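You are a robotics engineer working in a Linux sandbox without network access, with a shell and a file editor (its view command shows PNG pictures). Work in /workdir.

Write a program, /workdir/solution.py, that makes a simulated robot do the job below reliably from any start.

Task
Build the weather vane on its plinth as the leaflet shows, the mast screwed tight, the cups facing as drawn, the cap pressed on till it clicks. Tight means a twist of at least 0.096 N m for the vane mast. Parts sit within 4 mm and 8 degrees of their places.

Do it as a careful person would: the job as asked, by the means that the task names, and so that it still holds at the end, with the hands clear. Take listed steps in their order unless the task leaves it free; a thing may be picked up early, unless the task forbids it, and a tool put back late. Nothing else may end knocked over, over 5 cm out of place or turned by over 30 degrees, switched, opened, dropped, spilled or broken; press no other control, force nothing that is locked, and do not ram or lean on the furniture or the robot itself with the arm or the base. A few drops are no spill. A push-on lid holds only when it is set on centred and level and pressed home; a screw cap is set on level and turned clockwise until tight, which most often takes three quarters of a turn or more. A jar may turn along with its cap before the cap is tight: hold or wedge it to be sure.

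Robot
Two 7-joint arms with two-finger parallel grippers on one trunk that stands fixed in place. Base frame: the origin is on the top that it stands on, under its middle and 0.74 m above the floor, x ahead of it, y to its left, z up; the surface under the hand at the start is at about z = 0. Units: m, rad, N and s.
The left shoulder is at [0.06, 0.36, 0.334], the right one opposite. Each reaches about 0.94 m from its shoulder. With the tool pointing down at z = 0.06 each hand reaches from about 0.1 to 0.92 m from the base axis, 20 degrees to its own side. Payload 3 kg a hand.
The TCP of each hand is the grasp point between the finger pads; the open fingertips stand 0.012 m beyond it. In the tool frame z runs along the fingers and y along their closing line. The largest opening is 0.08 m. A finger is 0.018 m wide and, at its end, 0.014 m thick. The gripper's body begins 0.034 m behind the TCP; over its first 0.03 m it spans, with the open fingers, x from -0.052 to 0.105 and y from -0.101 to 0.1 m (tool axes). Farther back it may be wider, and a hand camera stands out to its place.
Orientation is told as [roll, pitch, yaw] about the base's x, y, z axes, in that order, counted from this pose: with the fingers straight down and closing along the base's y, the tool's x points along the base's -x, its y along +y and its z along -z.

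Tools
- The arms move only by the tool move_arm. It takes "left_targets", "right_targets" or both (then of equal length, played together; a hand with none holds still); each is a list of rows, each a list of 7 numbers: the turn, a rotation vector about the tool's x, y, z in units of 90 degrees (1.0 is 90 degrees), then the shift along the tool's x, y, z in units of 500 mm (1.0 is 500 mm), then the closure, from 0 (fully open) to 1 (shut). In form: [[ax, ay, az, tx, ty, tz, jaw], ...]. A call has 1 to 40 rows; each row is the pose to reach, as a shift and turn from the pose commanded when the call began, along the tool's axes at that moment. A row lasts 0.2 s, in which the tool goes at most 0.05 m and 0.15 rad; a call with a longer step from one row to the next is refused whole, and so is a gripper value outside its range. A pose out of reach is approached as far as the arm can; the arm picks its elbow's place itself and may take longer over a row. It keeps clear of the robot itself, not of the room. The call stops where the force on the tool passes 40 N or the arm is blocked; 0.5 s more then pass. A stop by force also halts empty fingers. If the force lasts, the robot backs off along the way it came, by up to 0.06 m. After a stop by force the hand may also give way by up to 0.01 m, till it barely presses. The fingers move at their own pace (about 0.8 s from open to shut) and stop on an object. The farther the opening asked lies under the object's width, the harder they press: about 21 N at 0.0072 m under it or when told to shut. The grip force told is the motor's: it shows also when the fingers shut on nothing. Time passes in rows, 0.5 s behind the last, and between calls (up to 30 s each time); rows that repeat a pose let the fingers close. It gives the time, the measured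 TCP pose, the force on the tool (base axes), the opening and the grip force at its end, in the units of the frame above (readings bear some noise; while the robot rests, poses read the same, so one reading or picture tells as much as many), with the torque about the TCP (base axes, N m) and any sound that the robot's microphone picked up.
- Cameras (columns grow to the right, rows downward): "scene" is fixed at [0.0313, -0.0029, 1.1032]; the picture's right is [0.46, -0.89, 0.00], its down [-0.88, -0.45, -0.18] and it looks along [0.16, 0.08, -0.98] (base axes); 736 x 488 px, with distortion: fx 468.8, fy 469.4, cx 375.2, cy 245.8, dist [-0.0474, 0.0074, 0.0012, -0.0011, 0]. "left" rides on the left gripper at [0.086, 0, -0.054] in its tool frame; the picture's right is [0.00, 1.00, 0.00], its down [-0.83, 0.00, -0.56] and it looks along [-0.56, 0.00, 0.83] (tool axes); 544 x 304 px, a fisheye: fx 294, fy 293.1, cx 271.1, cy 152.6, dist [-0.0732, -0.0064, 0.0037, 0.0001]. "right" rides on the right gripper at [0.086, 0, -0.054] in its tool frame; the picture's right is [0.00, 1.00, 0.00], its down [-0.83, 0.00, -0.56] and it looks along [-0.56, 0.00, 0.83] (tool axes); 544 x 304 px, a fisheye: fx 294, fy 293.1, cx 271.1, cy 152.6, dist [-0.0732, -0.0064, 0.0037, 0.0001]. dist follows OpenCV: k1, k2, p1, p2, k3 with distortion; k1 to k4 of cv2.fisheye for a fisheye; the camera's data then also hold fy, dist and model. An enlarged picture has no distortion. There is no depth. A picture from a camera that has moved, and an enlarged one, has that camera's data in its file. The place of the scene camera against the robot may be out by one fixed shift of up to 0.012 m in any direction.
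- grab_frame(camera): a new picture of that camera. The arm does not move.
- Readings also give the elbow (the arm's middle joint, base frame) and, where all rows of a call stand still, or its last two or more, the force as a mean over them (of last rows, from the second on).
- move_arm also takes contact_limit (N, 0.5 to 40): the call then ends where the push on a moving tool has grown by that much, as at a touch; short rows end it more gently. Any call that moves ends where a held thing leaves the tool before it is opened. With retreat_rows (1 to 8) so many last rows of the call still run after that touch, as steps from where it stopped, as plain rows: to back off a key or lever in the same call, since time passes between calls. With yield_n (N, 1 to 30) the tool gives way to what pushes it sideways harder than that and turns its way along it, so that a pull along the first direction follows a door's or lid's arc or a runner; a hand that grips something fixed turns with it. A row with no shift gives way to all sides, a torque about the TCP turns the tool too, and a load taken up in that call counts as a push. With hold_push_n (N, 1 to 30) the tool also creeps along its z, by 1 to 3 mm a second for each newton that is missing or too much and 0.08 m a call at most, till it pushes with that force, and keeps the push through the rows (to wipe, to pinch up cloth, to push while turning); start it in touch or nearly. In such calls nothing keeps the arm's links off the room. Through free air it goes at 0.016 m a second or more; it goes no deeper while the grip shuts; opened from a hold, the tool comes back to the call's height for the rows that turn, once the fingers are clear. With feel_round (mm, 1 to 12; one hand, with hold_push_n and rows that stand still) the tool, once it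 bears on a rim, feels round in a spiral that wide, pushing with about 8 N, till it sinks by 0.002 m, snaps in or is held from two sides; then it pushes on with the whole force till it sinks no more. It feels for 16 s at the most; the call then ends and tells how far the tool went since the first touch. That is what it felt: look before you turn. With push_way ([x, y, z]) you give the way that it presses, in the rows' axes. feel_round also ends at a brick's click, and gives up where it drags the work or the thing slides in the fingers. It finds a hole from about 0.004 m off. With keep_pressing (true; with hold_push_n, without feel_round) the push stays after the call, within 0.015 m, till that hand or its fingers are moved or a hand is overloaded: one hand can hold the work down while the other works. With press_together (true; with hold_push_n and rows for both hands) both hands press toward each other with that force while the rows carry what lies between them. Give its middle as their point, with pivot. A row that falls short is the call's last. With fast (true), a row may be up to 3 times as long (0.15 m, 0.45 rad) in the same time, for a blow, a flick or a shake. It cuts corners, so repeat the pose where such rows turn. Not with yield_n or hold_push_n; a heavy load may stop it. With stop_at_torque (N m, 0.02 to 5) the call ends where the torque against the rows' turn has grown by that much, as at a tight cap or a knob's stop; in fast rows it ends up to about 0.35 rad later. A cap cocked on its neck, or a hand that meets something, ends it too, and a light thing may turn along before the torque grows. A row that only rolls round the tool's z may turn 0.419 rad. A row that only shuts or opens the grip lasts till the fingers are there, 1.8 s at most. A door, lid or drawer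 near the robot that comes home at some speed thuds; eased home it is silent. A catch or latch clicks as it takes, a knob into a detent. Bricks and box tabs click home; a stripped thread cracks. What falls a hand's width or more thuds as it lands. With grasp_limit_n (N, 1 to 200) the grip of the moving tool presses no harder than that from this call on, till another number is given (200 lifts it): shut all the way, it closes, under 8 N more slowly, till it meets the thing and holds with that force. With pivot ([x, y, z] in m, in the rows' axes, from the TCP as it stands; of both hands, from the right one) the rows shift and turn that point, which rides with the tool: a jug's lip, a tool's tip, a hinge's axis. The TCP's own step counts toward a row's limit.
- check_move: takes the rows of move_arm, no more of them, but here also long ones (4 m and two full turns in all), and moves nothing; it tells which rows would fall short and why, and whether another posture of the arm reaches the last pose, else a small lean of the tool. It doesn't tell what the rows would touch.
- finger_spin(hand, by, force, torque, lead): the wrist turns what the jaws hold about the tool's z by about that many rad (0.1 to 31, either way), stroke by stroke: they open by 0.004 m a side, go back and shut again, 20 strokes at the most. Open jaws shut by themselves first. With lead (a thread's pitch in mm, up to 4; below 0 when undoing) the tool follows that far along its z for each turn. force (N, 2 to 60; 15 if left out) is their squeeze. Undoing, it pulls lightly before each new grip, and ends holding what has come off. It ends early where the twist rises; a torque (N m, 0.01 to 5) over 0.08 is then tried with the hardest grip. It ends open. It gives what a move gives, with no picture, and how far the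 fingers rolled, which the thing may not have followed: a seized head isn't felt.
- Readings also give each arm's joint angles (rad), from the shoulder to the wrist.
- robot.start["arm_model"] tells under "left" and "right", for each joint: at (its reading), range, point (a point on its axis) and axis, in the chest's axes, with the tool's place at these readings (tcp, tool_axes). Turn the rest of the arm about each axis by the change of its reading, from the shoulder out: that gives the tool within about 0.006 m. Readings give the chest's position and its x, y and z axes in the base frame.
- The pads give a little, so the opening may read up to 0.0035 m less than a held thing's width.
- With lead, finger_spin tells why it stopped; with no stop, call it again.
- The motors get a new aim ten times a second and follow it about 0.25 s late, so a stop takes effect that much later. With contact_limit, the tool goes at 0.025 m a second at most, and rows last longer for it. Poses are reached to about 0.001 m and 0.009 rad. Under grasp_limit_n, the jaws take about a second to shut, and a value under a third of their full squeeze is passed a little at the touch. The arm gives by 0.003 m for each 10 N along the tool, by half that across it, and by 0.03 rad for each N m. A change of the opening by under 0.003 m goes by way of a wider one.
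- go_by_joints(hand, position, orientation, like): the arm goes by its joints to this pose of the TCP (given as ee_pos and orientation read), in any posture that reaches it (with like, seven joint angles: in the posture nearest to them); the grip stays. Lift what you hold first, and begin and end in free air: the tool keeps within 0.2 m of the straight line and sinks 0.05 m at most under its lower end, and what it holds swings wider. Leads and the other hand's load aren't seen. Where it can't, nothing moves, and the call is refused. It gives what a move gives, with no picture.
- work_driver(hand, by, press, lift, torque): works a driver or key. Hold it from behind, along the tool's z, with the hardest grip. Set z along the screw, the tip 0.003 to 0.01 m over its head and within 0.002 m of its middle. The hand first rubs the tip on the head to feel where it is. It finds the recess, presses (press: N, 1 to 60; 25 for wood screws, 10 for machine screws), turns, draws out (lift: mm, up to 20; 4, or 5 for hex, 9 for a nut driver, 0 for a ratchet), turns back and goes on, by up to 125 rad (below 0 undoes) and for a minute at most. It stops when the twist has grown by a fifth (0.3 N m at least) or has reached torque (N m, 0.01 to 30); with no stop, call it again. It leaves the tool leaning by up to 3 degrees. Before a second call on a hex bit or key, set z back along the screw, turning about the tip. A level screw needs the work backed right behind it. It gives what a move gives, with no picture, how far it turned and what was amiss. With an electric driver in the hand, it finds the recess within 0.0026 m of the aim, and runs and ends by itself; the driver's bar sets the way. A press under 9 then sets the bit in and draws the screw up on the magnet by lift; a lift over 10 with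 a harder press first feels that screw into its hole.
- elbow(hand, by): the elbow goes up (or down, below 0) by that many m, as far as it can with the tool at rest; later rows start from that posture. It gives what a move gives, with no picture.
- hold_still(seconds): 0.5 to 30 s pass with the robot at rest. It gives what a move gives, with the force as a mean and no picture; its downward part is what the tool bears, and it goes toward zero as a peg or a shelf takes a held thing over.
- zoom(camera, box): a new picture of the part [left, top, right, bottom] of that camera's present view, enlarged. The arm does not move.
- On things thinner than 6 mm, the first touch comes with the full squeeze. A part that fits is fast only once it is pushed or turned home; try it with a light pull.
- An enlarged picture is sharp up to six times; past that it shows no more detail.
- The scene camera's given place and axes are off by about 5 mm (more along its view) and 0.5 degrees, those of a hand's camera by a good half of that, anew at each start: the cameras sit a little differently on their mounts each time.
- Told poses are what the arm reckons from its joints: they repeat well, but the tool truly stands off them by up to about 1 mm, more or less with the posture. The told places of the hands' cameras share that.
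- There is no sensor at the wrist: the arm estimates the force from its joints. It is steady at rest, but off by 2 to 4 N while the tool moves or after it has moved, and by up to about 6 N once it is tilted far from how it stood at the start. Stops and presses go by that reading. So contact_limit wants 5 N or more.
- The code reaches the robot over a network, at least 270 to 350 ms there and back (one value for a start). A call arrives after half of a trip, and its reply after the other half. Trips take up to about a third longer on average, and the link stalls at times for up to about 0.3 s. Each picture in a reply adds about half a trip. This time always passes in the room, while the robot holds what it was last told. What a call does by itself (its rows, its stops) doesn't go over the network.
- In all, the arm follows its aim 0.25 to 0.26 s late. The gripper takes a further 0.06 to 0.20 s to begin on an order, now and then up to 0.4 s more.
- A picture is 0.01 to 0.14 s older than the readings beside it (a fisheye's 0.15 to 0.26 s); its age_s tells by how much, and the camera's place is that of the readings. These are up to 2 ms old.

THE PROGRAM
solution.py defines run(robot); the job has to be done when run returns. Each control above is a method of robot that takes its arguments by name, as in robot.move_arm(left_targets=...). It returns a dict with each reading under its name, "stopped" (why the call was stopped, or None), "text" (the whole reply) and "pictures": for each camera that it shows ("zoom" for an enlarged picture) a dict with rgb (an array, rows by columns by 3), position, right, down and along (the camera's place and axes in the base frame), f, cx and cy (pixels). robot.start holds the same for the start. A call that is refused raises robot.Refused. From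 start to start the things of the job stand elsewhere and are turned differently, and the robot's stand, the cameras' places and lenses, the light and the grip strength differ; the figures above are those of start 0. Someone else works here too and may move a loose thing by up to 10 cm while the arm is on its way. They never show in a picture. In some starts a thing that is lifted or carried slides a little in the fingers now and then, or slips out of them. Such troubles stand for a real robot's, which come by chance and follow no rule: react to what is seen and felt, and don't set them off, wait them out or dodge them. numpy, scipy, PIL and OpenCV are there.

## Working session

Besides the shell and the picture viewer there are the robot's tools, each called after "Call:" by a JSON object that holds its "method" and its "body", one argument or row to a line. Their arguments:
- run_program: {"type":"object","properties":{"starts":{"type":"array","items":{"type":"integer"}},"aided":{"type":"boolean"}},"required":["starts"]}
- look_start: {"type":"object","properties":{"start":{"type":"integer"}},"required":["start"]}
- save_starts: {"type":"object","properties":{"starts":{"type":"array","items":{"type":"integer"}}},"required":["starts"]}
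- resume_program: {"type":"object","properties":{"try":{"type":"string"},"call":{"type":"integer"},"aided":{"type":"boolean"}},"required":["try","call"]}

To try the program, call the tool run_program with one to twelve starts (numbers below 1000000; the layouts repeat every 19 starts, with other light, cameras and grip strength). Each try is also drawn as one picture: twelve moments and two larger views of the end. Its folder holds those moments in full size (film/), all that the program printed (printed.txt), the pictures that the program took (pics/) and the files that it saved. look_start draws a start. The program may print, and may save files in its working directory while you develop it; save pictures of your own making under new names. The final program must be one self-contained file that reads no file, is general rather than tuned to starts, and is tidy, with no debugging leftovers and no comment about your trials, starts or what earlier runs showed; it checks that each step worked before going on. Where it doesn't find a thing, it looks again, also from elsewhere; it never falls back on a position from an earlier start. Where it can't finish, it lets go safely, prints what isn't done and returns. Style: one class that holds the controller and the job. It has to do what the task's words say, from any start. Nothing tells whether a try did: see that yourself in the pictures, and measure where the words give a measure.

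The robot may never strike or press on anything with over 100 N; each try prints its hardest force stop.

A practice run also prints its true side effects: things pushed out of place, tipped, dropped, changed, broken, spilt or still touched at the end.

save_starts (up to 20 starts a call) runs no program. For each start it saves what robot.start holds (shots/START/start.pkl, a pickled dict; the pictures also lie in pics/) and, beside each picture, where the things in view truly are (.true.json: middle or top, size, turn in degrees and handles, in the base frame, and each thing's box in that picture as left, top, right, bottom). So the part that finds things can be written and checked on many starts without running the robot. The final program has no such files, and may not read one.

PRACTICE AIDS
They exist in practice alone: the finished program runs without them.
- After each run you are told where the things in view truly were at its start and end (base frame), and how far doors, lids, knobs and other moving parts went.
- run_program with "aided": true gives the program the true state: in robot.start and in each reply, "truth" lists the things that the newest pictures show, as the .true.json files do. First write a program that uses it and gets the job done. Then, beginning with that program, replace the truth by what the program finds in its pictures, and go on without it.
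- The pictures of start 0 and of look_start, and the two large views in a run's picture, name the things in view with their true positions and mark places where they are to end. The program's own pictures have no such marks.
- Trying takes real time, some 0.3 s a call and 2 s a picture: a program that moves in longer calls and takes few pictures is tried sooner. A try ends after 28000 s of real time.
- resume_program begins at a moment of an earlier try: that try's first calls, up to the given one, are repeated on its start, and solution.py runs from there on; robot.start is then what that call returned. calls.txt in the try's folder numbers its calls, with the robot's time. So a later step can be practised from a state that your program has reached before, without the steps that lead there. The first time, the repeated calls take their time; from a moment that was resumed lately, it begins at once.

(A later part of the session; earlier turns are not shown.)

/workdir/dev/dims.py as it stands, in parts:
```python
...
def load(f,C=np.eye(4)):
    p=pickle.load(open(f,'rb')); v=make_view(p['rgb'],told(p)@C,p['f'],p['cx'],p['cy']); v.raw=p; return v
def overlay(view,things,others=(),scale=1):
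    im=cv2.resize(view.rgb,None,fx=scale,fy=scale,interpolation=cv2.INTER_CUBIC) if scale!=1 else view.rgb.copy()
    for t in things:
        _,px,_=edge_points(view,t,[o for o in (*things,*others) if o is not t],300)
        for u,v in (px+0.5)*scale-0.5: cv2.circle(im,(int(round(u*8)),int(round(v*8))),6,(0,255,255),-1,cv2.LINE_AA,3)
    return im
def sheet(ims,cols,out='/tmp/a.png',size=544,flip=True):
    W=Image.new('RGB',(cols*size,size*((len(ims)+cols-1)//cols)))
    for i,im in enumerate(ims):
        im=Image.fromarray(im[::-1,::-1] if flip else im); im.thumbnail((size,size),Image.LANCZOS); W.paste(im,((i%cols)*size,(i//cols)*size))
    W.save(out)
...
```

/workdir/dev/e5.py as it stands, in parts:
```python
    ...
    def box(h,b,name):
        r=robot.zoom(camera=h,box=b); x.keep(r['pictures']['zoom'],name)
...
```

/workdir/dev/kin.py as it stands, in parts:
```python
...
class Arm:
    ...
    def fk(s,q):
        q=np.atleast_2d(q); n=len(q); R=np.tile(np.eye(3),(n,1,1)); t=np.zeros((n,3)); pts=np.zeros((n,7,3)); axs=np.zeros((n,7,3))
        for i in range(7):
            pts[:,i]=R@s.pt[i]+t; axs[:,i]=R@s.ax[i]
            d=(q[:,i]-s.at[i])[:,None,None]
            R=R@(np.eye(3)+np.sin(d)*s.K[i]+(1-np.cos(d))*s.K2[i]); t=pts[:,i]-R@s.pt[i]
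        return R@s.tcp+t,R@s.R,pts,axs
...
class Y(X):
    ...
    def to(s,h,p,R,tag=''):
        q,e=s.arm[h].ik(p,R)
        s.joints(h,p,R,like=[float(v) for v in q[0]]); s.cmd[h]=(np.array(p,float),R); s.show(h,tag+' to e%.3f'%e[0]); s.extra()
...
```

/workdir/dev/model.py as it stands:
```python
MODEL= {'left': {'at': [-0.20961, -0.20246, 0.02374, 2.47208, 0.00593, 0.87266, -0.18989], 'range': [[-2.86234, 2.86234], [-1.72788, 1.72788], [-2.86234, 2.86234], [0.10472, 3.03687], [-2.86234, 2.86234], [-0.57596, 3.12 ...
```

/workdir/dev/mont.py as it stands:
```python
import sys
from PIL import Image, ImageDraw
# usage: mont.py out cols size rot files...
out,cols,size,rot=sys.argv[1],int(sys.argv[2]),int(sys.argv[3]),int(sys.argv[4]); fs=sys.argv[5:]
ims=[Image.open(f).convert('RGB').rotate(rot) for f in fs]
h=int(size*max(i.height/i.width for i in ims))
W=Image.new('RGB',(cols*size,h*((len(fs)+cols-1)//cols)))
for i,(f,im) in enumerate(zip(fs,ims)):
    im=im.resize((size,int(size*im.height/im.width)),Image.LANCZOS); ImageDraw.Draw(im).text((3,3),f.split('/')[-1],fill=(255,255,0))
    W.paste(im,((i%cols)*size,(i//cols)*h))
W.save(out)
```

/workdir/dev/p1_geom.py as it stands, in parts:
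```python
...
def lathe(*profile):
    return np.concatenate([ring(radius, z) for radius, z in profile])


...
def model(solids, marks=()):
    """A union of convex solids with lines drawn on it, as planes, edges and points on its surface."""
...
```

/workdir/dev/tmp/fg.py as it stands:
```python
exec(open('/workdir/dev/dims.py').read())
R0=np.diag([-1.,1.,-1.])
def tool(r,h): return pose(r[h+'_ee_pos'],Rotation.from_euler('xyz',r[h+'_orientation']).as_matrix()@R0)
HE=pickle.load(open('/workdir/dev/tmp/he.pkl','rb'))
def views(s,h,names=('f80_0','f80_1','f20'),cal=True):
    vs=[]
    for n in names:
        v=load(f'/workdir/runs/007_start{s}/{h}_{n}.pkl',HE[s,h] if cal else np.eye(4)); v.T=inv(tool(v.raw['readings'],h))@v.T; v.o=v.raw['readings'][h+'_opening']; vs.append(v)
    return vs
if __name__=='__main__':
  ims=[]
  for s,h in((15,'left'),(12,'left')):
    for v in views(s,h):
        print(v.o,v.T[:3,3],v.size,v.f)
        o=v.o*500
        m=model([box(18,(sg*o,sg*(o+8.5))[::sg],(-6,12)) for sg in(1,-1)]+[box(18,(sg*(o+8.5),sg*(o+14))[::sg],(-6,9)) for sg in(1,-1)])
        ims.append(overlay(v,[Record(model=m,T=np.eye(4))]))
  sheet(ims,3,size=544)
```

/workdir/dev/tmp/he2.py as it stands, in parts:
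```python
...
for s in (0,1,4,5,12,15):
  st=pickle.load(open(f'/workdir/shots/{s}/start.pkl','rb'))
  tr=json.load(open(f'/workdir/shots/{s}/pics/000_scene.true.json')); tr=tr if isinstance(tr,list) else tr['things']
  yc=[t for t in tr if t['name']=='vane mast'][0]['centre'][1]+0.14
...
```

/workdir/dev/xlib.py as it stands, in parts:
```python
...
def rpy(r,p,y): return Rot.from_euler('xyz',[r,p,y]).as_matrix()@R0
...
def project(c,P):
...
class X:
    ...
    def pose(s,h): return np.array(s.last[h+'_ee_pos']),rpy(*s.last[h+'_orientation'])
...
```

View /tmp/a.png

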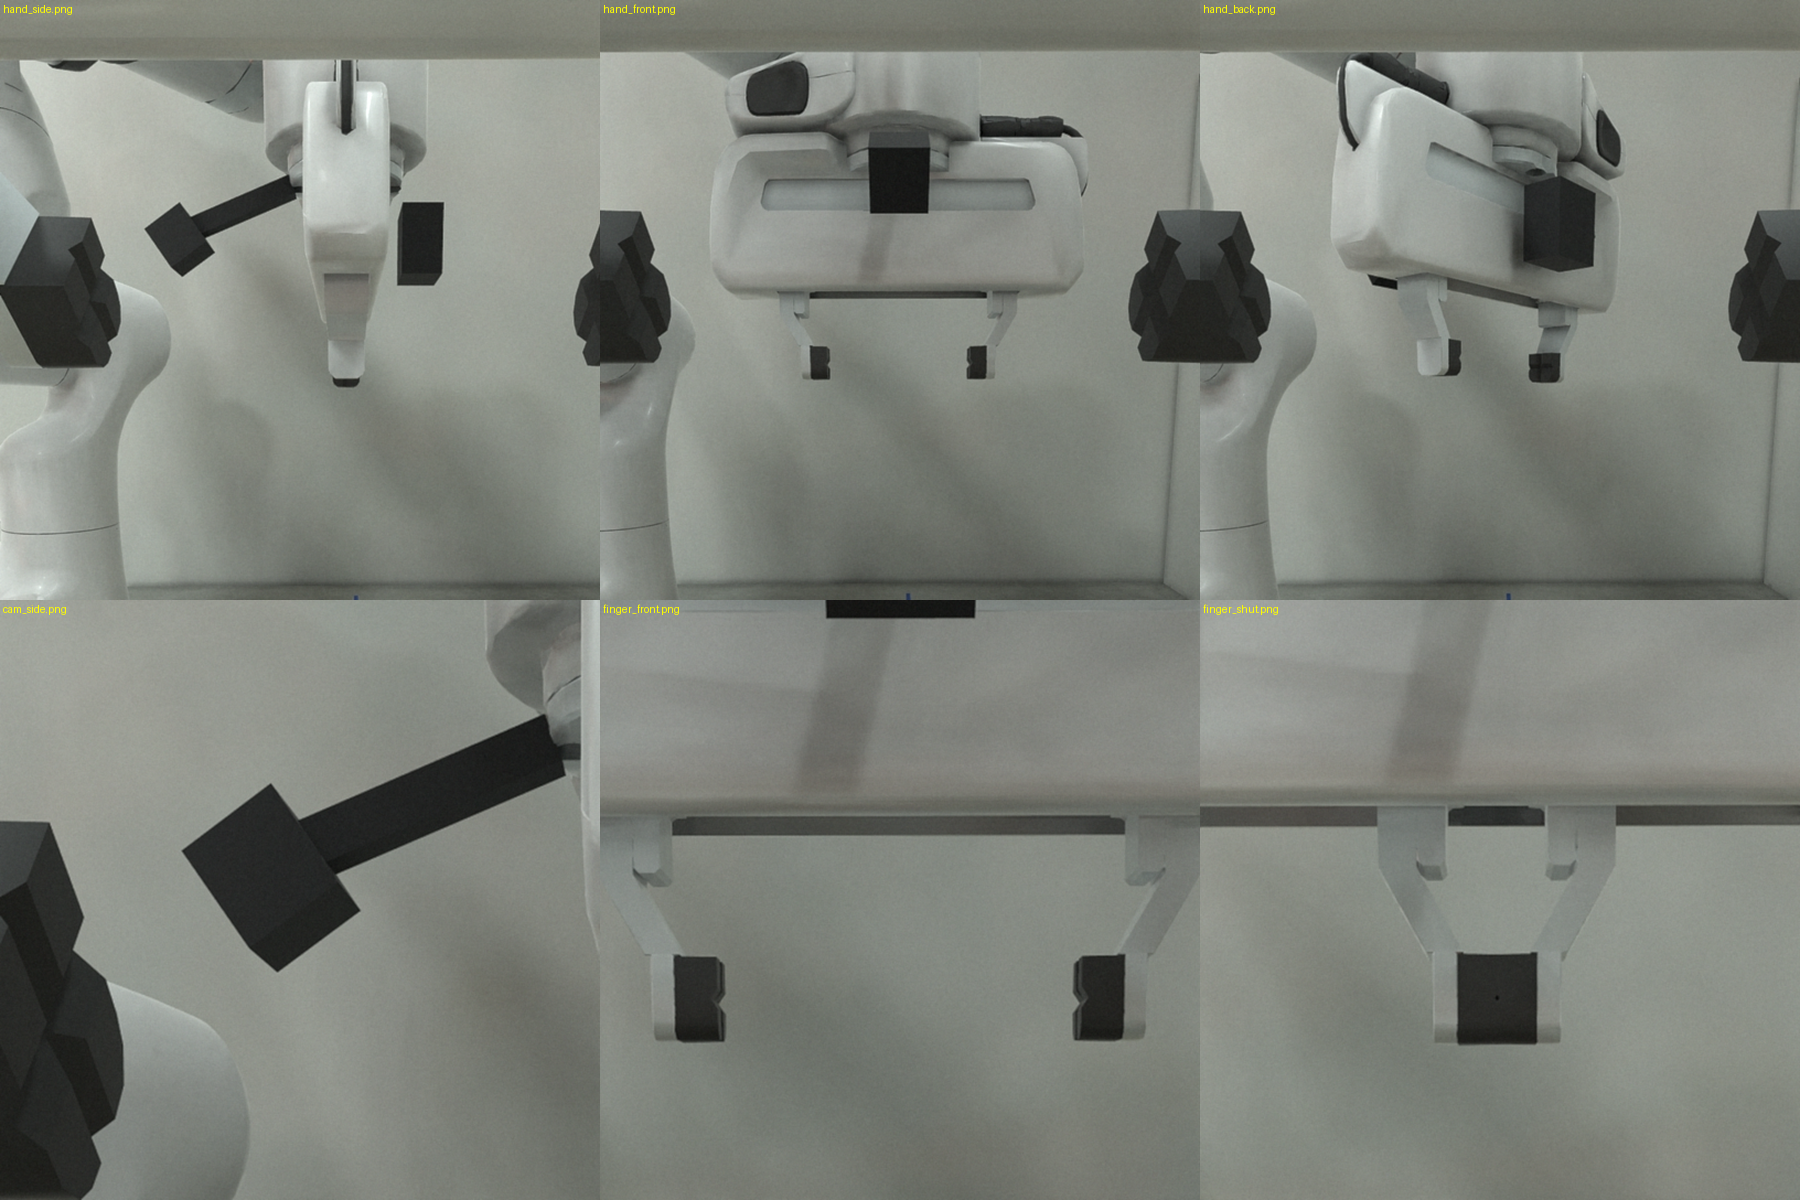

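```bash
cd /workdir; grep -h -A1 'plan' runs/00[34]*/printed.txt | cut -c1-330 | sed -e 's/F \[.*q /q /' | head -12; cat > dev/tmp/t.py <<'E'
exec(open('/workdir/dev/tmp/fg.py').read().split("if __name__")[0])
ims=[]
B=[box(40,204,(-50,-34)),box(52,204,(-75,-50)),box(64,210,(-126,-75)),box((-53,-28),34,(-92,-48)),box((70,106),32,(-80,-42)),box((25,75),16,(-103,-62)),
   box(19,(40,55),(-6,12)),box(22,(46,67),(-34,-6)),lathe((46,-115),(46,-200))]
for n in('hand_side','hand_front','hand_back'):
    v=load(f'/workdir/runs/004_start14/{n}.pkl'); T=tool(v.raw['readings'],'left')
    ims.append(overlay(v,[Record(model=model(B),T=T)],scale=1.2))
sheet(ims,3,size=652)
E
python3 dev/tmp/t.py
```

```text
plan [ 0.313 -0.561  0.     2.704 -0.     0.999  0.313] [0.]
goto t 1.8 right [0.3997, -0.2502, 0.2999] [0.0, 0.0, 0.002] q [0.304, -0.56, 0.009, 2.704, 0.007, 0.998, 0.305]
plan [ 0.731 -0.418 -0.     2.646  0.     0.913  0.731] [0.]
goto t 4.0 left [0.3503, 0.0997, 0.2802] [0.002, -0.002, 0.0] q [0.703, -0.419, 0.028, 2.646, 0.01, 0.915, 0.723]
plan [ 0.391 -0.633 -0.079  2.943  1.038  0.848 -1.979] [0.]
goto t 8.2 right [0.3495, -0.1698, 0.2698] [0.002, -0.803, 1.566] q [0.408, -0.635, -0.094, 2.946, 1.037, 0.838, -1.976]
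--
plan [ 0.174 -0.606  0.     2.736 -0.     1.012  0.174] [0.]
goto t 36.1 right [0.4001, -0.3002, 0.2996] [0.002, 0.002, 0.002] q [0.168, -0.604, 0.005, 2.735, 0.007, 1.012, 0.166]
```

View /tmp/a.png

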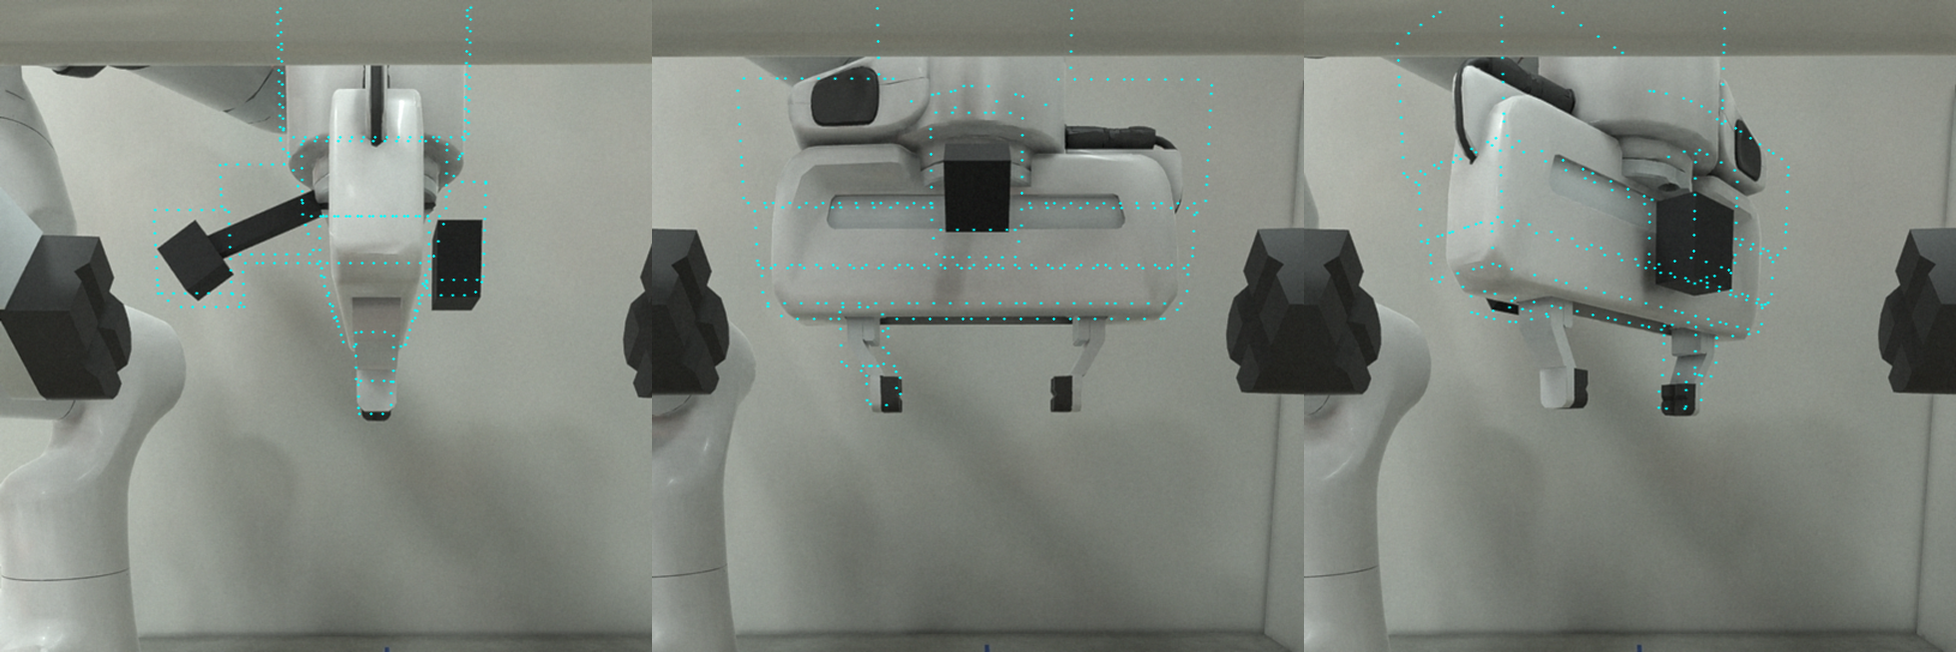

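```bash
cd /workdir; python3 - <<'E'
import pickle,numpy as np
for s in range(19):
    st=pickle.load(open(f'shots/{s}/start.pkl','rb')); p=st['pictures']['scene']
    print(s,np.round(p['position'],2),np.round(p['along'],2),st['left_ee_pos'],st['right_ee_pos'],st['chest position'])
E
python3 dev/mont.py /tmp/a.png 3 640 0 $(for s in 2 3 6 7 9 10 11 13 16; do echo shots/$s/pics/000_scene.png; done)
```

```text
0 [ 0.03 -0.    1.1 ] [ 0.16  0.08 -0.98] [0.5044, 0.4434, 0.2692] [0.5322, -0.0279, 0.2664] [0.0, 0.0001, 0.3339]
1 [-0.03  0.28  0.93] [ 0.33 -0.4  -0.85] [0.621, 0.067, 0.3063] [0.4911, -0.3422, 0.3096] [-0.0001, 0.0002, 0.3341]
2 [-0.05  0.08  1.04] [ 0.31 -0.06 -0.95] [0.4657, 0.479, 0.3469] [0.6334, -0.0183, 0.2957] [0.0, 0.0002, 0.334]
3 [ 0.07 -0.03  1.09] [ 0.18 -0.   -0.98] [0.5939, 0.2988, 0.3251] [0.4759, -0.2157, 0.3475] [-0.0001, 0.0001, 0.334]
4 [ 0.08 -0.78  0.63] [ 0.36  0.75 -0.55] [0.4727, 0.2282, 0.3313] [0.6125, -0.2405, 0.2807] [0.0001, 0.0001, 0.3339]
5 [ 0.02 -0.77  0.68] [ 0.4   0.71 -0.58] [0.5139, 0.2635, 0.3093] [0.4879, -0.1601, 0.3014] [-0.0001, -0.0001, 0.3341]
6 [ 0.08 -0.1   1.09] [ 0.16  0.05 -0.99] [0.5655, 0.2116, 0.2726] [0.6645, -0.175, 0.3214] [-0.0, -0.0, 0.334]
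7 [ 0.09 -0.    1.07] [ 0.17 -0.01 -0.98] [0.6196, 0.2389, 0.2685] [0.4837, -0.216, 0.355] [-0.0, 0.0001, 0.3338]
8 [-0.07 -0.04  1.04] [ 0.36  0.02 -0.93] [0.458, 0.291, 0.3027] [0.5635, -0.1743, 0.3257] [0.0, -0.0, 0.3339]
9 [ 0.07 -0.86  0.67] [ 0.34  0.72 -0.6 ] [0.5352, 0.186, 0.2806] [0.5027, -0.2384, 0.3261] [-0.0001, -0.0, 0.3338]
10 [-0.09 -0.01  0.88] [ 0.49 -0.05 -0.87] [0.491, 0.2696, 0.2821] [0.5065, -0.1869, 0.3608] [-0.0001, -0.0002, 0.3341]
11 [ 0.06 -0.76  0.68] [ 0.36  0.7  -0.61] [0.5761, 0.2343, 0.3004] [0.5115, -0.2138, 0.3311] [-0.0001, -0.0001, 0.334]
12 [ 0.06 -0.88  0.36] [ 0.42  0.88 -0.24] [0.5825, 0.3169, 0.2947] [0.5752, -0.1684, 0.2825] [0.0, -0.0001, 0.334]
13 [0.02 0.08 1.03] [ 0.29 -0.14 -0.95] [0.4916, 0.1712, 0.3569] [0.6662, -0.2045, 0.28] [0.0001, -0.0001, 0.3341]
14 [-0.07  0.12  1.04] [ 0.34 -0.13 -0.93] [0.4745, 0.2593, 0.3505] [0.5327, -0.2151, 0.2682] [0.0001, 0.0001, 0.334]
15 [ 0.08 -0.01  1.09] [ 0.16  0.   -0.99] [0.6041, 0.2145, 0.3479] [0.6106, -0.3052, 0.3054] [-0.0, -0.0001, 0.3339]
16 [-0.05  0.08  1.07] [ 0.4  -0.1  -0.91] [0.443, 0.3647, 0.3137] [0.6451, -0.0344, 0.348] [0.0, -0.0001, 0.334]
17 [ 0.07 -0.09  1.09] [ 0.19  0.13 -0.97] [0.5539, 0.265, 0.3434] [0.5473, -0.1417, 0.342] [-0.0001, 0.0001, 0.334]
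18 [-0.09 -0.01  0.88] [ 0.48 -0.07 -0.88] [0.5835, 0.2672, 0.3066] [0.5263, -0.2219, 0.3574] [0.0001, 0.0001, 0.334]
```

View /tmp/a.png

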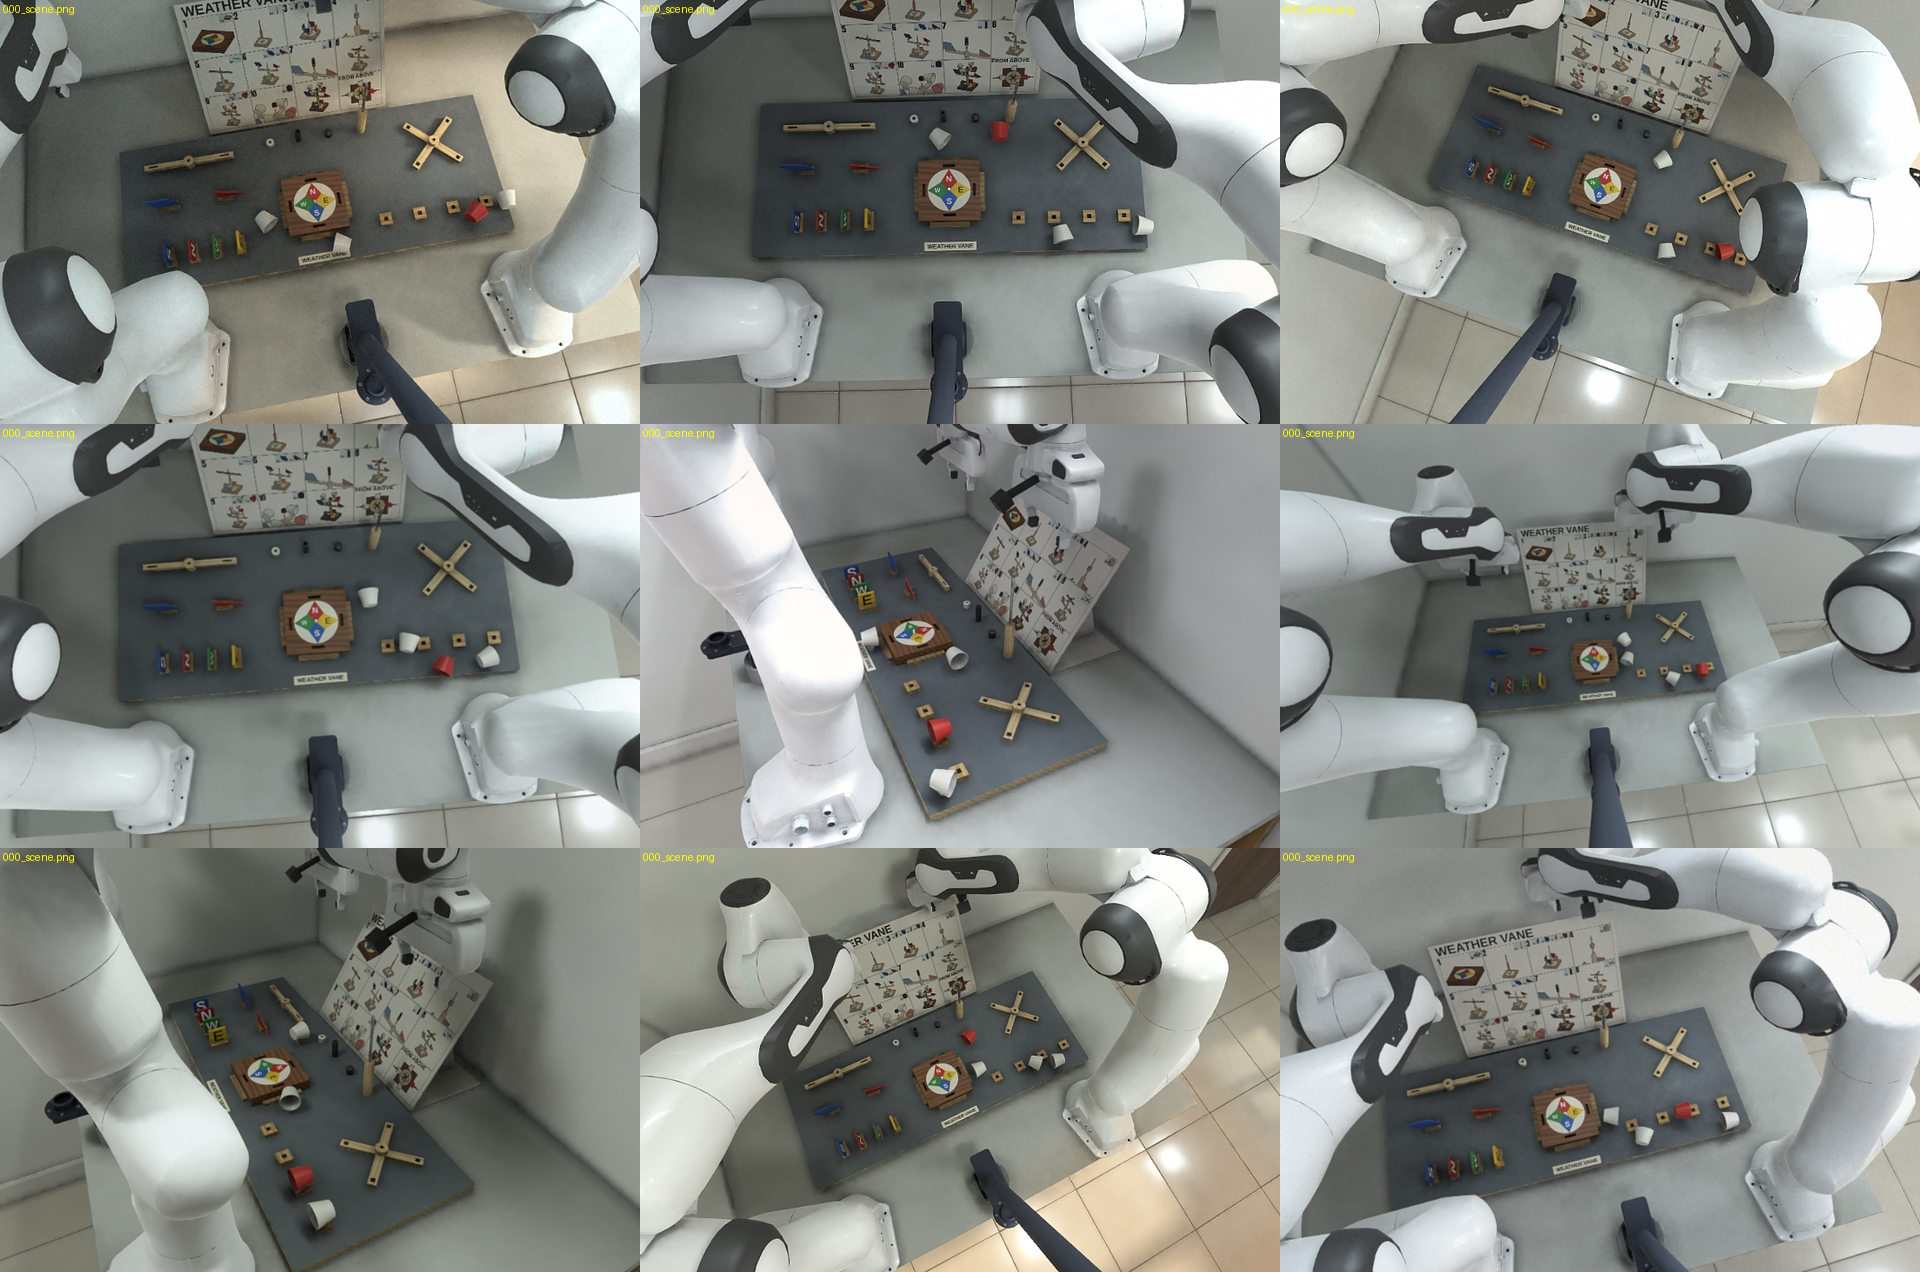

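```bash
cd /workdir; grep -il "144\|robot's body" runs/*/*.txt; grep -h -i -B3 -A3 "144\.\| 144 \|body" runs/00[2-6]*/printed.txt | cut -c1-400 | head -40; grep -h "joints allow" runs/*/printed.txt | head -2 | cut -c1-500; python3 -c "
import pickle
st=pickle.load(open('/workdir/shots/3/start.pkl','rb'))
print([k for k in st]); print(st['text'][:2500])"
```

```text
runs/004_start14/printed.txt
runs/005_start14/printed.txt
runs/007_start15/printed.txt
{'stopped': None, 'text': 'left hand would fall short: row 1 (row 1: joint 2, 4 at its end (1 is at the shoulder); short by 0.07 m and 0.0 rad; another posture of the arm reaches the last pose)', 'left hand would fall short': 'row 1 (row 1: joint 2, 4 at its end (1 is at the shoulder); short by 0.07 m and 0.0 rad; another posture of the arm reaches the last pose)', 'pictures': {}}
{'stopped': None, 'text': 'every row is in reach', 'every row is in reach': '', 'pictures': {}}
far t 64.4 left [0.3054, 0.2303, 0.1799] [0.002, 0.003, 0.004] F [0.4, 0.5, -1.3] M [-0.07, 0.16, 0.02] op 0.0799 0.0 stop None q [-0.576, -1.524, 1.332, 2.958, 1.326, 1.571, -0.394]
    > left hand out of reach, approached as far as the arm can: row 2 (row 2: the arm would meet the robot's body; short by 0.01 m and 0.0 rad)
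--
   T {'name': 'vane mast', 'centre': [0.304, -0.005, 0.144], 'size': [0.02, 0.02, 0.192], 'yaw': -78.0, 'tilt': 1, 'foot_top_z': [0.048, 0.24]}
turn t 44.6 r [0.3033, -0.005, 0.223] [-0.004, 0.001, -1.105] F [2.3, -1.0, 2.0] M [0.09, -0.04, -0.08] op 0.0054 25.5 
   T {'name': 'vane mast', 'centre': [0.304, -0.005, 0.144], 'size': [0.02, 0.02, 0.192], 'yaw': -152.0, 'tilt': 1, 'foot_top_z': [0.047, 0.24]}
turn t 48.2 r [0.3043, -0.0066, 0.2189] [0.0, 0.002, -1.925] F [0.7, 1.8, 1.0] M [0.1, 0.02, -0.1] op 0.0054 26.2 stopped in row 6 (right hand): the arm was blocked (forearm on the robot's body); the commanded pose is now the measured one
    > right hand out of reach, approached as far as the arm can: row 5 (row 5: the arm would meet the robot's body; short by 0.0 m and 0.105 rad)
    > the right forearm leant on something, up to 144 N
    > hardest press of base, trunk or arm so far: 144 N
    > stops so far: 1
    > stopped in row 6 (right hand): the arm was blocked (forearm on the robot's body); the commanded pose is now the measured one
   T {'name': 'vane mast', 'centre': [0.304, -0.007, 0.144], 'size': [0.02, 0.02, 0.192], 'yaw': 177.0, 'tilt': 1, 'foot_top_z': [0.048, 0.24]}
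spin t 65.1 r [0.3041, -0.0066, 0.2185] [-0.002, 0.002, -1.925] F [-0.8, -0.1, 0.0] M [0.06, -0.12, -0.14] op 0.0054 15.2 the arm has no room for the strokes
    > the right forearm leant on something, up to 36 N
    > hardest press of base, trunk or arm so far: 144 N
    > stops so far: 1
    > fingers rolled: 0.0
    > strokes: 3
--
   T {'name': 'vane mast', 'centre': [0.305, -0.005, 0.143], 'size': [0.02, 0.02, 0.192], 'yaw': 177.0, 'tilt': 0, 'foot_top_z': [0.047, 0.239]}
spin t 81.9 r [0.304, -0.0067, 0.2183] [-0.002, 0.002, -1.923] F [-0.4, -0.8, -0.2] M [0.14, -0.04, -0.09] op 0.0054 15.6 the arm has no room for the strokes
    > the right forearm leant on something, up to 7 N
    > hardest press of base, trunk or arm so far: 144 N
    > stops so far: 1
    > fingers rolled: 0.0
    > strokes: 3
--
   T {'name': 'vane mast', 'centre': [0.304, -0.005, 0.143], 'size': [0.02, 0.02, 0.192], 'yaw': 177.0, 'tilt': 0, 'foot_top_z': [0.047, 0.239]}
spin t 99.5 r [0.3041, -0.0067, 0.2182] [-0.002, 0.002, -1.923] F [0.6, -0.4, 0.1] M [0.11, 0.09, -0.04] op 0.0054 15.9 the arm has no room for the strokes
    > the right forearm leant on something, up to 7 N
    > hardest press of base, trunk or arm so far: 144 N
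    > stops so far: 1
    > fingers rolled: 0.0
    > strokes: 3
right joints allow a turn about the tool's z of: [1.745, -4.887]
dict_keys(['stopped', 'text', 'clock', 'left_ee_pos', 'left_orientation', 'left_wrist_force', 'left_moment', 'left_opening', 'left_gripper_force', 'left_joint angles', 'left_elbow', 'right_ee_pos', 'right_orientation', 'right_wrist_force', 'right_moment', 'right_opening', 'right_gripper_force', 'right_joint angles', 'right_elbow', "right joints allow a turn about the tool's z of", 'chest position', 'chest axes', 'truth', 'pictures'])
['stopped', 'text', 'clock', 'left_ee_pos', 'left_orientation', 'left_wrist_force', 'left_moment', 'left_opening', 'left_gripper_force', 'left_joint angles', 'left_elbow', 'right_ee_pos', 'right_orientation', 'right_wrist_force', 'right_moment', 'right_opening', 'right_gripper_force', 'right_joint angles', 'right_elbow', 'chest position', 'chest axes', 'pictures', 'arm_model']
clock: 0.0
left_ee_pos: [0.5939, 0.2988, 0.3251]
left_orientation: [0.0, 0.0, 0.0]
left_wrist_force: [0.0, 0.0, 0.0]
left_moment: [0.0, 0.0, 0.0]
left_opening: 0.0801
left_gripper_force: 0.0
left_joint angles: [0.038, -0.023, 0.077, 2.114, 0.002, 1.049, 0.113]
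left_elbow: [0.135, 0.351, 0.6521]
right_ee_pos: [0.4759, -0.2157, 0.3475]
right_orientation: [0.0, 0.0, 0.002]
right_wrist_force: [0.0, 0.0, 0.0]
right_moment: [0.0, 0.0, 0.0]
right_opening: 0.0801
right_gripper_force: 0.1
right_joint angles: [0.14, -0.342, 0.18, 2.389, 0.068, 1.089, 0.278]
right_elbow: [0.0292, -0.3501, 0.659]
chest position: [-0.0001, 0.0001, 0.334]
chest axes: [[1.0, 0.0004, 0.0], [-0.0004, 1.0, 0.0], [0.0, 0.0, 1.0]]
```

```bash
cd /workdir; cat dev/xlib.py dev/model.py dev/kin.py > /tmp/k.py; cat >> /tmp/k.py <<'E'
a=Arm(MODEL['left'],np.array([0,0,0.334])); p,R,pts,axs=a.fk([-0.576,-1.524,1.332,2.958,1.326,1.571,-0.394]); print(p.round(3)); print(pts.round(3)); print(axs.round(2))
E
python3 /tmp/k.py; grep -h "elbow\|joint" runs/005_start14/calls.txt | tail -3 | cut -c1-600; ls runs/005_start14/film | head -20
```

```text
[[0.305 0.23  0.18 ]]
[[[ 0.06   0.36   0.334]
  [ 0.06   0.36   0.334]
  [-0.205  0.188  0.349]
  [-0.16   0.121  0.368]
  [ 0.225  0.196  0.387]
  [ 0.225  0.196  0.387]
  [ 0.306  0.23   0.28 ]]]
[[[ 0.    0.   -1.  ]
  [-0.54  0.84  0.  ]
  [ 0.84  0.54 -0.05]
  [-0.09  0.22  0.97]
  [-0.92 -0.39  0.  ]
  [-0.39  0.92  0.  ]
  [ 0.   -0.    1.  ]]]
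1 4.3 s go_by_joints
2 5.9 s go_by_joints
6 13.6 s go_by_joints
00_0s.png
01_6s.png
02_11s.png
03_11s.png
04_17s.png
05_38s.png
06_45s.png
07_65s.png
08_82s.png
09_82s.png
10_100s.png
11_100s.png
```

```bash
cd /workdir; cat > dev/e6.py <<'E'
def run(robot):
    x=Y(robot); h='right'; rng=np.random.default_rng(1); out=[]
    x.show=lambda *a,**k:None
    x.to('left',[0.35,0.4,0.35],rpy(0,0,0))
    # body probe
    for P,R in(([0.245,0.2,0.2],rpy(0,0,1.57)),):
        x.to(h,P,R); 
    x.to('left',[0.15,0.72-0.1,0.45],rpy(0,0,1.2))
    for y in(0.3,0.415):
        p0,Ra=x.cmd[h]; d=Ra.T@(np.array([0.245,y,0.12])-p0)
        print(y,robot.check_move(right_targets=[[0,0,0,*(d/0.5),0]])['text'])
    R=rpy(0,0,0.5); base=np.array([0.33,-0.05,0.25]); x.to(h,base,R)
    def path(pts,hold=0):
        p0,Ra=x.cmd[h]
        rows=[[0.,0.,0.,*[float(v) for v in Ra.T@(p-p0)/0.5],0.] for p in pts]
        x.last=robot.move_arm(right_targets=rows+rows[-1:]*hold); x.cmd[h]=(pts[-1],Ra)
    def spiral(p,amp,n,per,dz):
        return [p+amp*(1-i/n)*np.array([np.cos(6.283*i/per),np.sin(6.283*i/per),0])+[0,0,dz*(1-i/n)] for i in range(n+1)]
    modes={'direct':lambda p:[p],'updown':lambda p:[p+[0,0,.006],p+[0,0,.006],p+[0,0,.003],p],
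      'corner':lambda p:[p+[.003,.003,.006],p+[.003,.003,.006],p+[.001,.001,.003],p],
      'sp4':lambda p:spiral(p,.002,8,4,.004),'sp4l':lambda p:spiral(p,.002,16,4,.004),'sp2':lambda p:[p+.003*(1-i/10)*(-1)**i*np.array([.7,.7,.7]) for i in range(11)]}
    for name,m in modes.items():
        E=[];E2=[];t=x.last['clock']
        for k in range(7):
            p=base+rng.normal(0,.0006,3)*[1,1,0.3]; path(m(p)); a,A=x.pose(h); E.append(np.r_[(a-p)*1e3,Rot.from_matrix(A@R.T).as_rotvec()*1e3])
            if k>3:
                path([p-[0,0,.001],p-[0,0,.002],p-[0,0,.003]]); b,_=x.pose(h); E2.append((b-a)*1e3); path([p])
        E=np.array(E); print(name,'mean',E.mean(0).round(2),'sd',E.std(0).round(2),'down',np.round(E2,1).tolist(),'t',round((x.last['clock']-t)/7,1))
E
cat dev/xlib.py dev/model.py dev/kin.py dev/e6.py > solution.py
```

```text
(no output)
```

Call:
{"method": "run_program", "body": {
  "starts": [14,15],
  "aided": true
}}

```text
start 14: the program ran to its end; ended at 160 s after 84 calls; force stops 1, the hardest at 40 N; side effects: none; picture: runs/008_start14/film.png
truly, at the start (base frame, m): north tile middle [0.245, 0.265, 0.044], turned 0.0 degrees; east tile middle [0.245, 0.165, 0.044], turned 0.0 degrees; south tile middle [0.245, 0.315, 0.044], turned 0.0 degrees; west tile middle [0.245, 0.215, 0.044], turned 0.0 degrees; bearing bead middle [0.47, 0.07, 0.026], turned -90.0 degrees; arrow shaft middle [0.455, 0.255, 0.029], turned -90.0 degrees; arrow head middle [0.36, 0.173, 0.041], turned -90.0 degrees; tail fin middle [0.36, 0.315, 0.044], turned -90.0 degrees; spacer tube middle [0.47, 0.005, 0.04], turned -90.0 degrees; rotor cross middle [0.405, -0.295, 0.03], turned -45.0 degrees; wind cup middle [0.355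, -0.141, 0.047], turned 92.0 degrees; wind cup middle [0.191, -0.044, 0.047], turned -72.0 degrees; wind cup middle [0.245, -0.225, 0.048], turned -90.0 degrees; wind cup middle [0.245, -0.375, 0.048], turned -90.0 degrees; vane mast middle [0.47, -0.14, 0.115], turned -90.0 degrees; spindle cap middle [0.47, -0.065, 0.028], turned -90.0 degrees
truly, at the end (base frame, m): north tile middle [0.245, 0.265, 0.044], turned 0.0 degrees; east tile middle [0.245, 0.165, 0.044], turned 0.0 degrees; south tile middle [0.245, 0.315, 0.044], turned 0.0 degrees; west tile middle [0.245, 0.215, 0.044], turned 0.0 degrees; bearing bead middle [0.47, 0.07, 0.026], turned -90.0 degrees; arrow shaft middle [0.455, 0.255, 0.029], turned -90.0 degrees; arrow head middle [0.36, 0.173, 0.041], turned -90.0 degrees; tail fin middle [0.36, 0.315, 0.044], turned -90.0 degrees; spacer tube middle [0.47, 0.005, 0.04], turned -90.0 degrees; rotor cross middle [0.405, -0.295, 0.03], turned -45.0 degrees; wind cup middle [0.355, -0.141, 0.047], turned 92.0 degrees; wind cup middle [0.191, -0.044, 0.047], turned -72.0 degrees; wind cup middle [0.245, -0.225, 0.048], turned -90.0 degrees; wind cup middle [0.245, -0.375, 0.048], turned -90.0 degrees; vane mast middle [0.47, -0.14, 0.115], turned -90.0 degrees; spindle cap middle [0.47, -0.065, 0.028], turned -90.0 degrees
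    > stops so far: 1, the hardest at 40 N
    > stopped (left hand): the force on the tool passed its limit at 40 N (the readings are from after the stop); the commanded pose is now the measured one
0.3 every row is in reach
0.415 right hand would fall short: row 1 (row 1: the arm would meet the other arm; short by 0.161 m and 0.0 rad; no clear posture reaches the last pose from here)
    > stops so far: 1, the hardest at 40 N
direct mean [ 0.1   0.    0.   -2.26  4.14  1.  ] sd [0.43 0.18 0.11 0.34 0.61 0.  ] down [[-0.1, -0.1, -2.8], [0.4, 0.1, -3.0], [0.0, -0.4, -3.2]] t 2.2
updown mean [ 0.27 -0.11  0.05 -2.4   4.39  1.  ] sd [0.22 0.2  0.31 0.   0.   0.  ] down [[0.3, 0.3, -2.3], [-0.1, 0.1, -3.4], [-0.1, 0.3, -3.1]] t 2.8
corner mean [ 0.24 -0.04 -0.08 -1.85  3.38  1.  ] sd [0.2  0.28 0.19 0.47 0.87 0.  ] down [[0.0, 0.1, -2.9], [0.1, 0.0, -2.5], [0.2, 0.2, -3.2]] t 2.9
sp4 mean [ 0.18  0.18  0.09 -2.26  4.14  1.  ] sd [0.24 0.33 0.43 0.34 0.61 0.  ] down [[0.0, -0.1, -3.3], [0.0, -0.1, -2.5], [0.1, 0.1, -3.8]] t 3.8
sp4l mean [ 0.15 -0.07 -0.01 -2.26  4.14  1.  ] sd [0.19 0.28 0.4  0.34 0.61 0.  ] down [[0.1, -0.3, -2.1], [0.3, 0.2, -3.2], [0.6, -0.8, -2.8]] t 5.4
sp2 mean [ 0.39 -0.24 -0.16 -2.26  4.14  1.  ] sd [0.22 0.39 0.13 0.34 0.61 0.  ] down [[0.3, 0.1, -2.8], [-0.4, 0.0, -3.4], [-0.2, 0.0, -3.3]] t 4.3

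start 15: the program ran to its end; ended at 151 s after 84 calls; force stops 1, the hardest at 46 N; side effects: none; picture: runs/008_start15/film.png
truly, at the start (base frame, m): north tile middle [0.245, 0.265, 0.044], turned 0.0 degrees; east tile middle [0.245, 0.165, 0.044], turned 0.0 degrees; south tile middle [0.245, 0.315, 0.044], turned 0.0 degrees; west tile middle [0.245, 0.215, 0.044], turned 0.0 degrees; bearing bead middle [0.47, 0.07, 0.026], turned -90.0 degrees; arrow shaft middle [0.455, 0.255, 0.029], turned -90.0 degrees; arrow head middle [0.36, 0.173, 0.041], turned -90.0 degrees; tail fin middle [0.36, 0.315, 0.044], turned -90.0 degrees; spacer tube middle [0.47, 0.005, 0.04], turned -90.0 degrees; rotor cross middle [0.405, -0.295, 0.03], turned -45.0 degrees; wind cup middle [0.317, -0.155, 0.047], turned -179.0 degrees; wind cup middle [0.383, -0.126, 0.047], turned 55.0 degrees; wind cup middle [0.204, -0.244, 0.047], turned -25.0 degrees; wind cup middle [0.196, -0.311, 0.047], turned 167.0 degrees; vane mast middle [0.47, -0.14, 0.115], turned -90.0 degrees; spindle cap middle [0.47, -0.065, 0.028], turned -90.0 degrees
truly, at the end (base frame, m): north tile middle [0.245, 0.265, 0.044], turned 0.0 degrees; east tile middle [0.245, 0.165, 0.044], turned 0.0 degrees; south tile middle [0.245, 0.315, 0.044], turned 0.0 degrees; west tile middle [0.245, 0.215, 0.044], turned 0.0 degrees; bearing bead middle [0.47, 0.07, 0.026], turned -90.0 degrees; arrow shaft middle [0.455, 0.255, 0.029], turned -90.0 degrees; arrow head middle [0.36, 0.173, 0.041], turned -90.0 degrees; tail fin middle [0.36, 0.315, 0.044], turned -90.0 degrees; spacer tube middle [0.47, 0.005, 0.04], turned -90.0 degrees; rotor cross middle [0.405,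 -0.295, 0.03], turned -45.0 degrees; wind cup middle [0.317, -0.155, 0.047], turned -179.0 degrees; wind cup middle [0.383, -0.126, 0.047], turned 55.0 degrees; wind cup middle [0.204, -0.244, 0.047], turned -25.0 degrees; wind cup middle [0.196, -0.311, 0.047], turned 167.0 degrees; vane mast middle [0.47, -0.14, 0.115], turned -90.0 degrees; spindle cap middle [0.47, -0.065, 0.028], turned -90.0 degrees
    > stops so far: 1, the hardest at 46 N
    > stopped (left hand): the force on the tool passed its limit at 46 N (the readings are from after the stop); the commanded pose is now the measured one
0.3 every row is in reach
0.415 right hand would fall short: row 1 (row 1: the arm would meet the other arm; short by 0.171 m and 0.0 rad; no clear posture reaches the last pose from here)
    > stops so far: 1, the hardest at 46 N
direct mean [ 0.07 -0.3   0.12  1.84 -1.27  3.  ] sd [0.39 0.26 0.17 0.   0.   0.  ] down [[-0.1, 0.1, -3.2], [0.9, 0.2, -3.2], [-0.1, 0.0, -3.9]] t 2.0
updown mean [-0.09  0.03  0.04  1.84 -1.27  3.  ] sd [0.2  0.16 0.29 0.   0.   0.  ] down [[0.0, 0.1, -3.0], [-0.1, 0.1, -3.8], [0.1, 0.0, -3.2]] t 2.6
corner mean [ 0.32 -0.07 -0.08  1.84 -1.27  3.  ] sd [0.23 0.22 0.21 0.   0.   0.  ] down [[-0.1, 0.0, -2.8], [-0.4, -0.1, -3.7], [-0.1, -0.2, -3.1]] t 2.6
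sp4 mean [ 0.28 -0.14  0.05  1.7  -1.02  3.  ] sd [0.25 0.21 0.32 0.34 0.61 0.  ] down [[0.0, 0.0, -3.2], [-0.1, 0.0, -3.2], [-0.1, 0.0, -3.4]] t 3.6
sp4l mean [ 0.22 -0.11  0.35  1.84 -1.27  3.  ] sd [0.33 0.25 0.2  0.   0.   0.  ] down [[0.9, 0.1, -3.1], [0.1, -0.3, -3.4], [0.0, -0.5, -3.1]] t 5.2
sp2 mean [ 0.26 -0.36 -0.25  1.84 -1.27  3.  ] sd [0.18 0.25 0.2  0.   0.   0.  ] down [[-0.2, 0.0, -3.1], [-0.2, 0.0, -2.6], [0.1, -0.2, -3.1]] t 4.0
```

```bash
cd /workdir; cat > /tmp/w.py <<'E'
exec(open('/workdir/dev/xlib.py').read())
import json
ims=[]
for s in (2,3,6,10,16,18):
    st=pickle.load(open(f'/workdir/shots/{s}/start.pkl','rb')); c=dict(st['pictures']['scene']); c={k:(np.array(v) if isinstance(v,list) else v) for k,v in c.items()}
    tr=json.load(open(f'/workdir/shots/{s}/pics/000_scene.true.json')); tr=tr if isinstance(tr,list) else tr['things']
    yc=[t for t in tr if t['name']=='vane mast'][0]['centre'][1]+0.14
    xs=np.arange(0.9,-0.2,-0.002); ys=np.arange(0.9,-0.9,-0.002); G=np.stack(np.meshgrid(xs,ys,indexing='ij'),-1)
    uv=project(c,np.insert(G.reshape(-1,2),2,0,1)).reshape(len(xs),len(ys),2).astype(np.float32)
    im=cv2.remap(c['rgb'],uv,None,cv2.INTER_LINEAR)
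    for y in np.arange(-0.8,0.81,0.1): j=int(round((0.9-y)/.002)); cv2.line(im,(j,0),(j,14),(255,255,0)); cv2.line(im,(j,290),(j,304),(255,255,0)); cv2.putText(im,f'{y:.1f}',(j-10,28),0,0.35,(255,255,0))
    for x in np.arange(0,0.81,0.1): i=int(round((0.9-x)/.002)); cv2.line(im,(700,i),(714,i),(255,255,0)); cv2.putText(im,f'{x:.1f}',(716,i),0,0.35,(255,255,0))
    cv2.putText(im,f'{s} yc={yc:.2f}',(400,540),0,0.6,(255,0,0)); ims.append(im)
Image.fromarray(np.vstack([np.hstack(ims[i:i+2]) for i in(0,2,4)])).save('/tmp/a.png')
E
python3 /tmp/w.py
```

```text
(no output)
```

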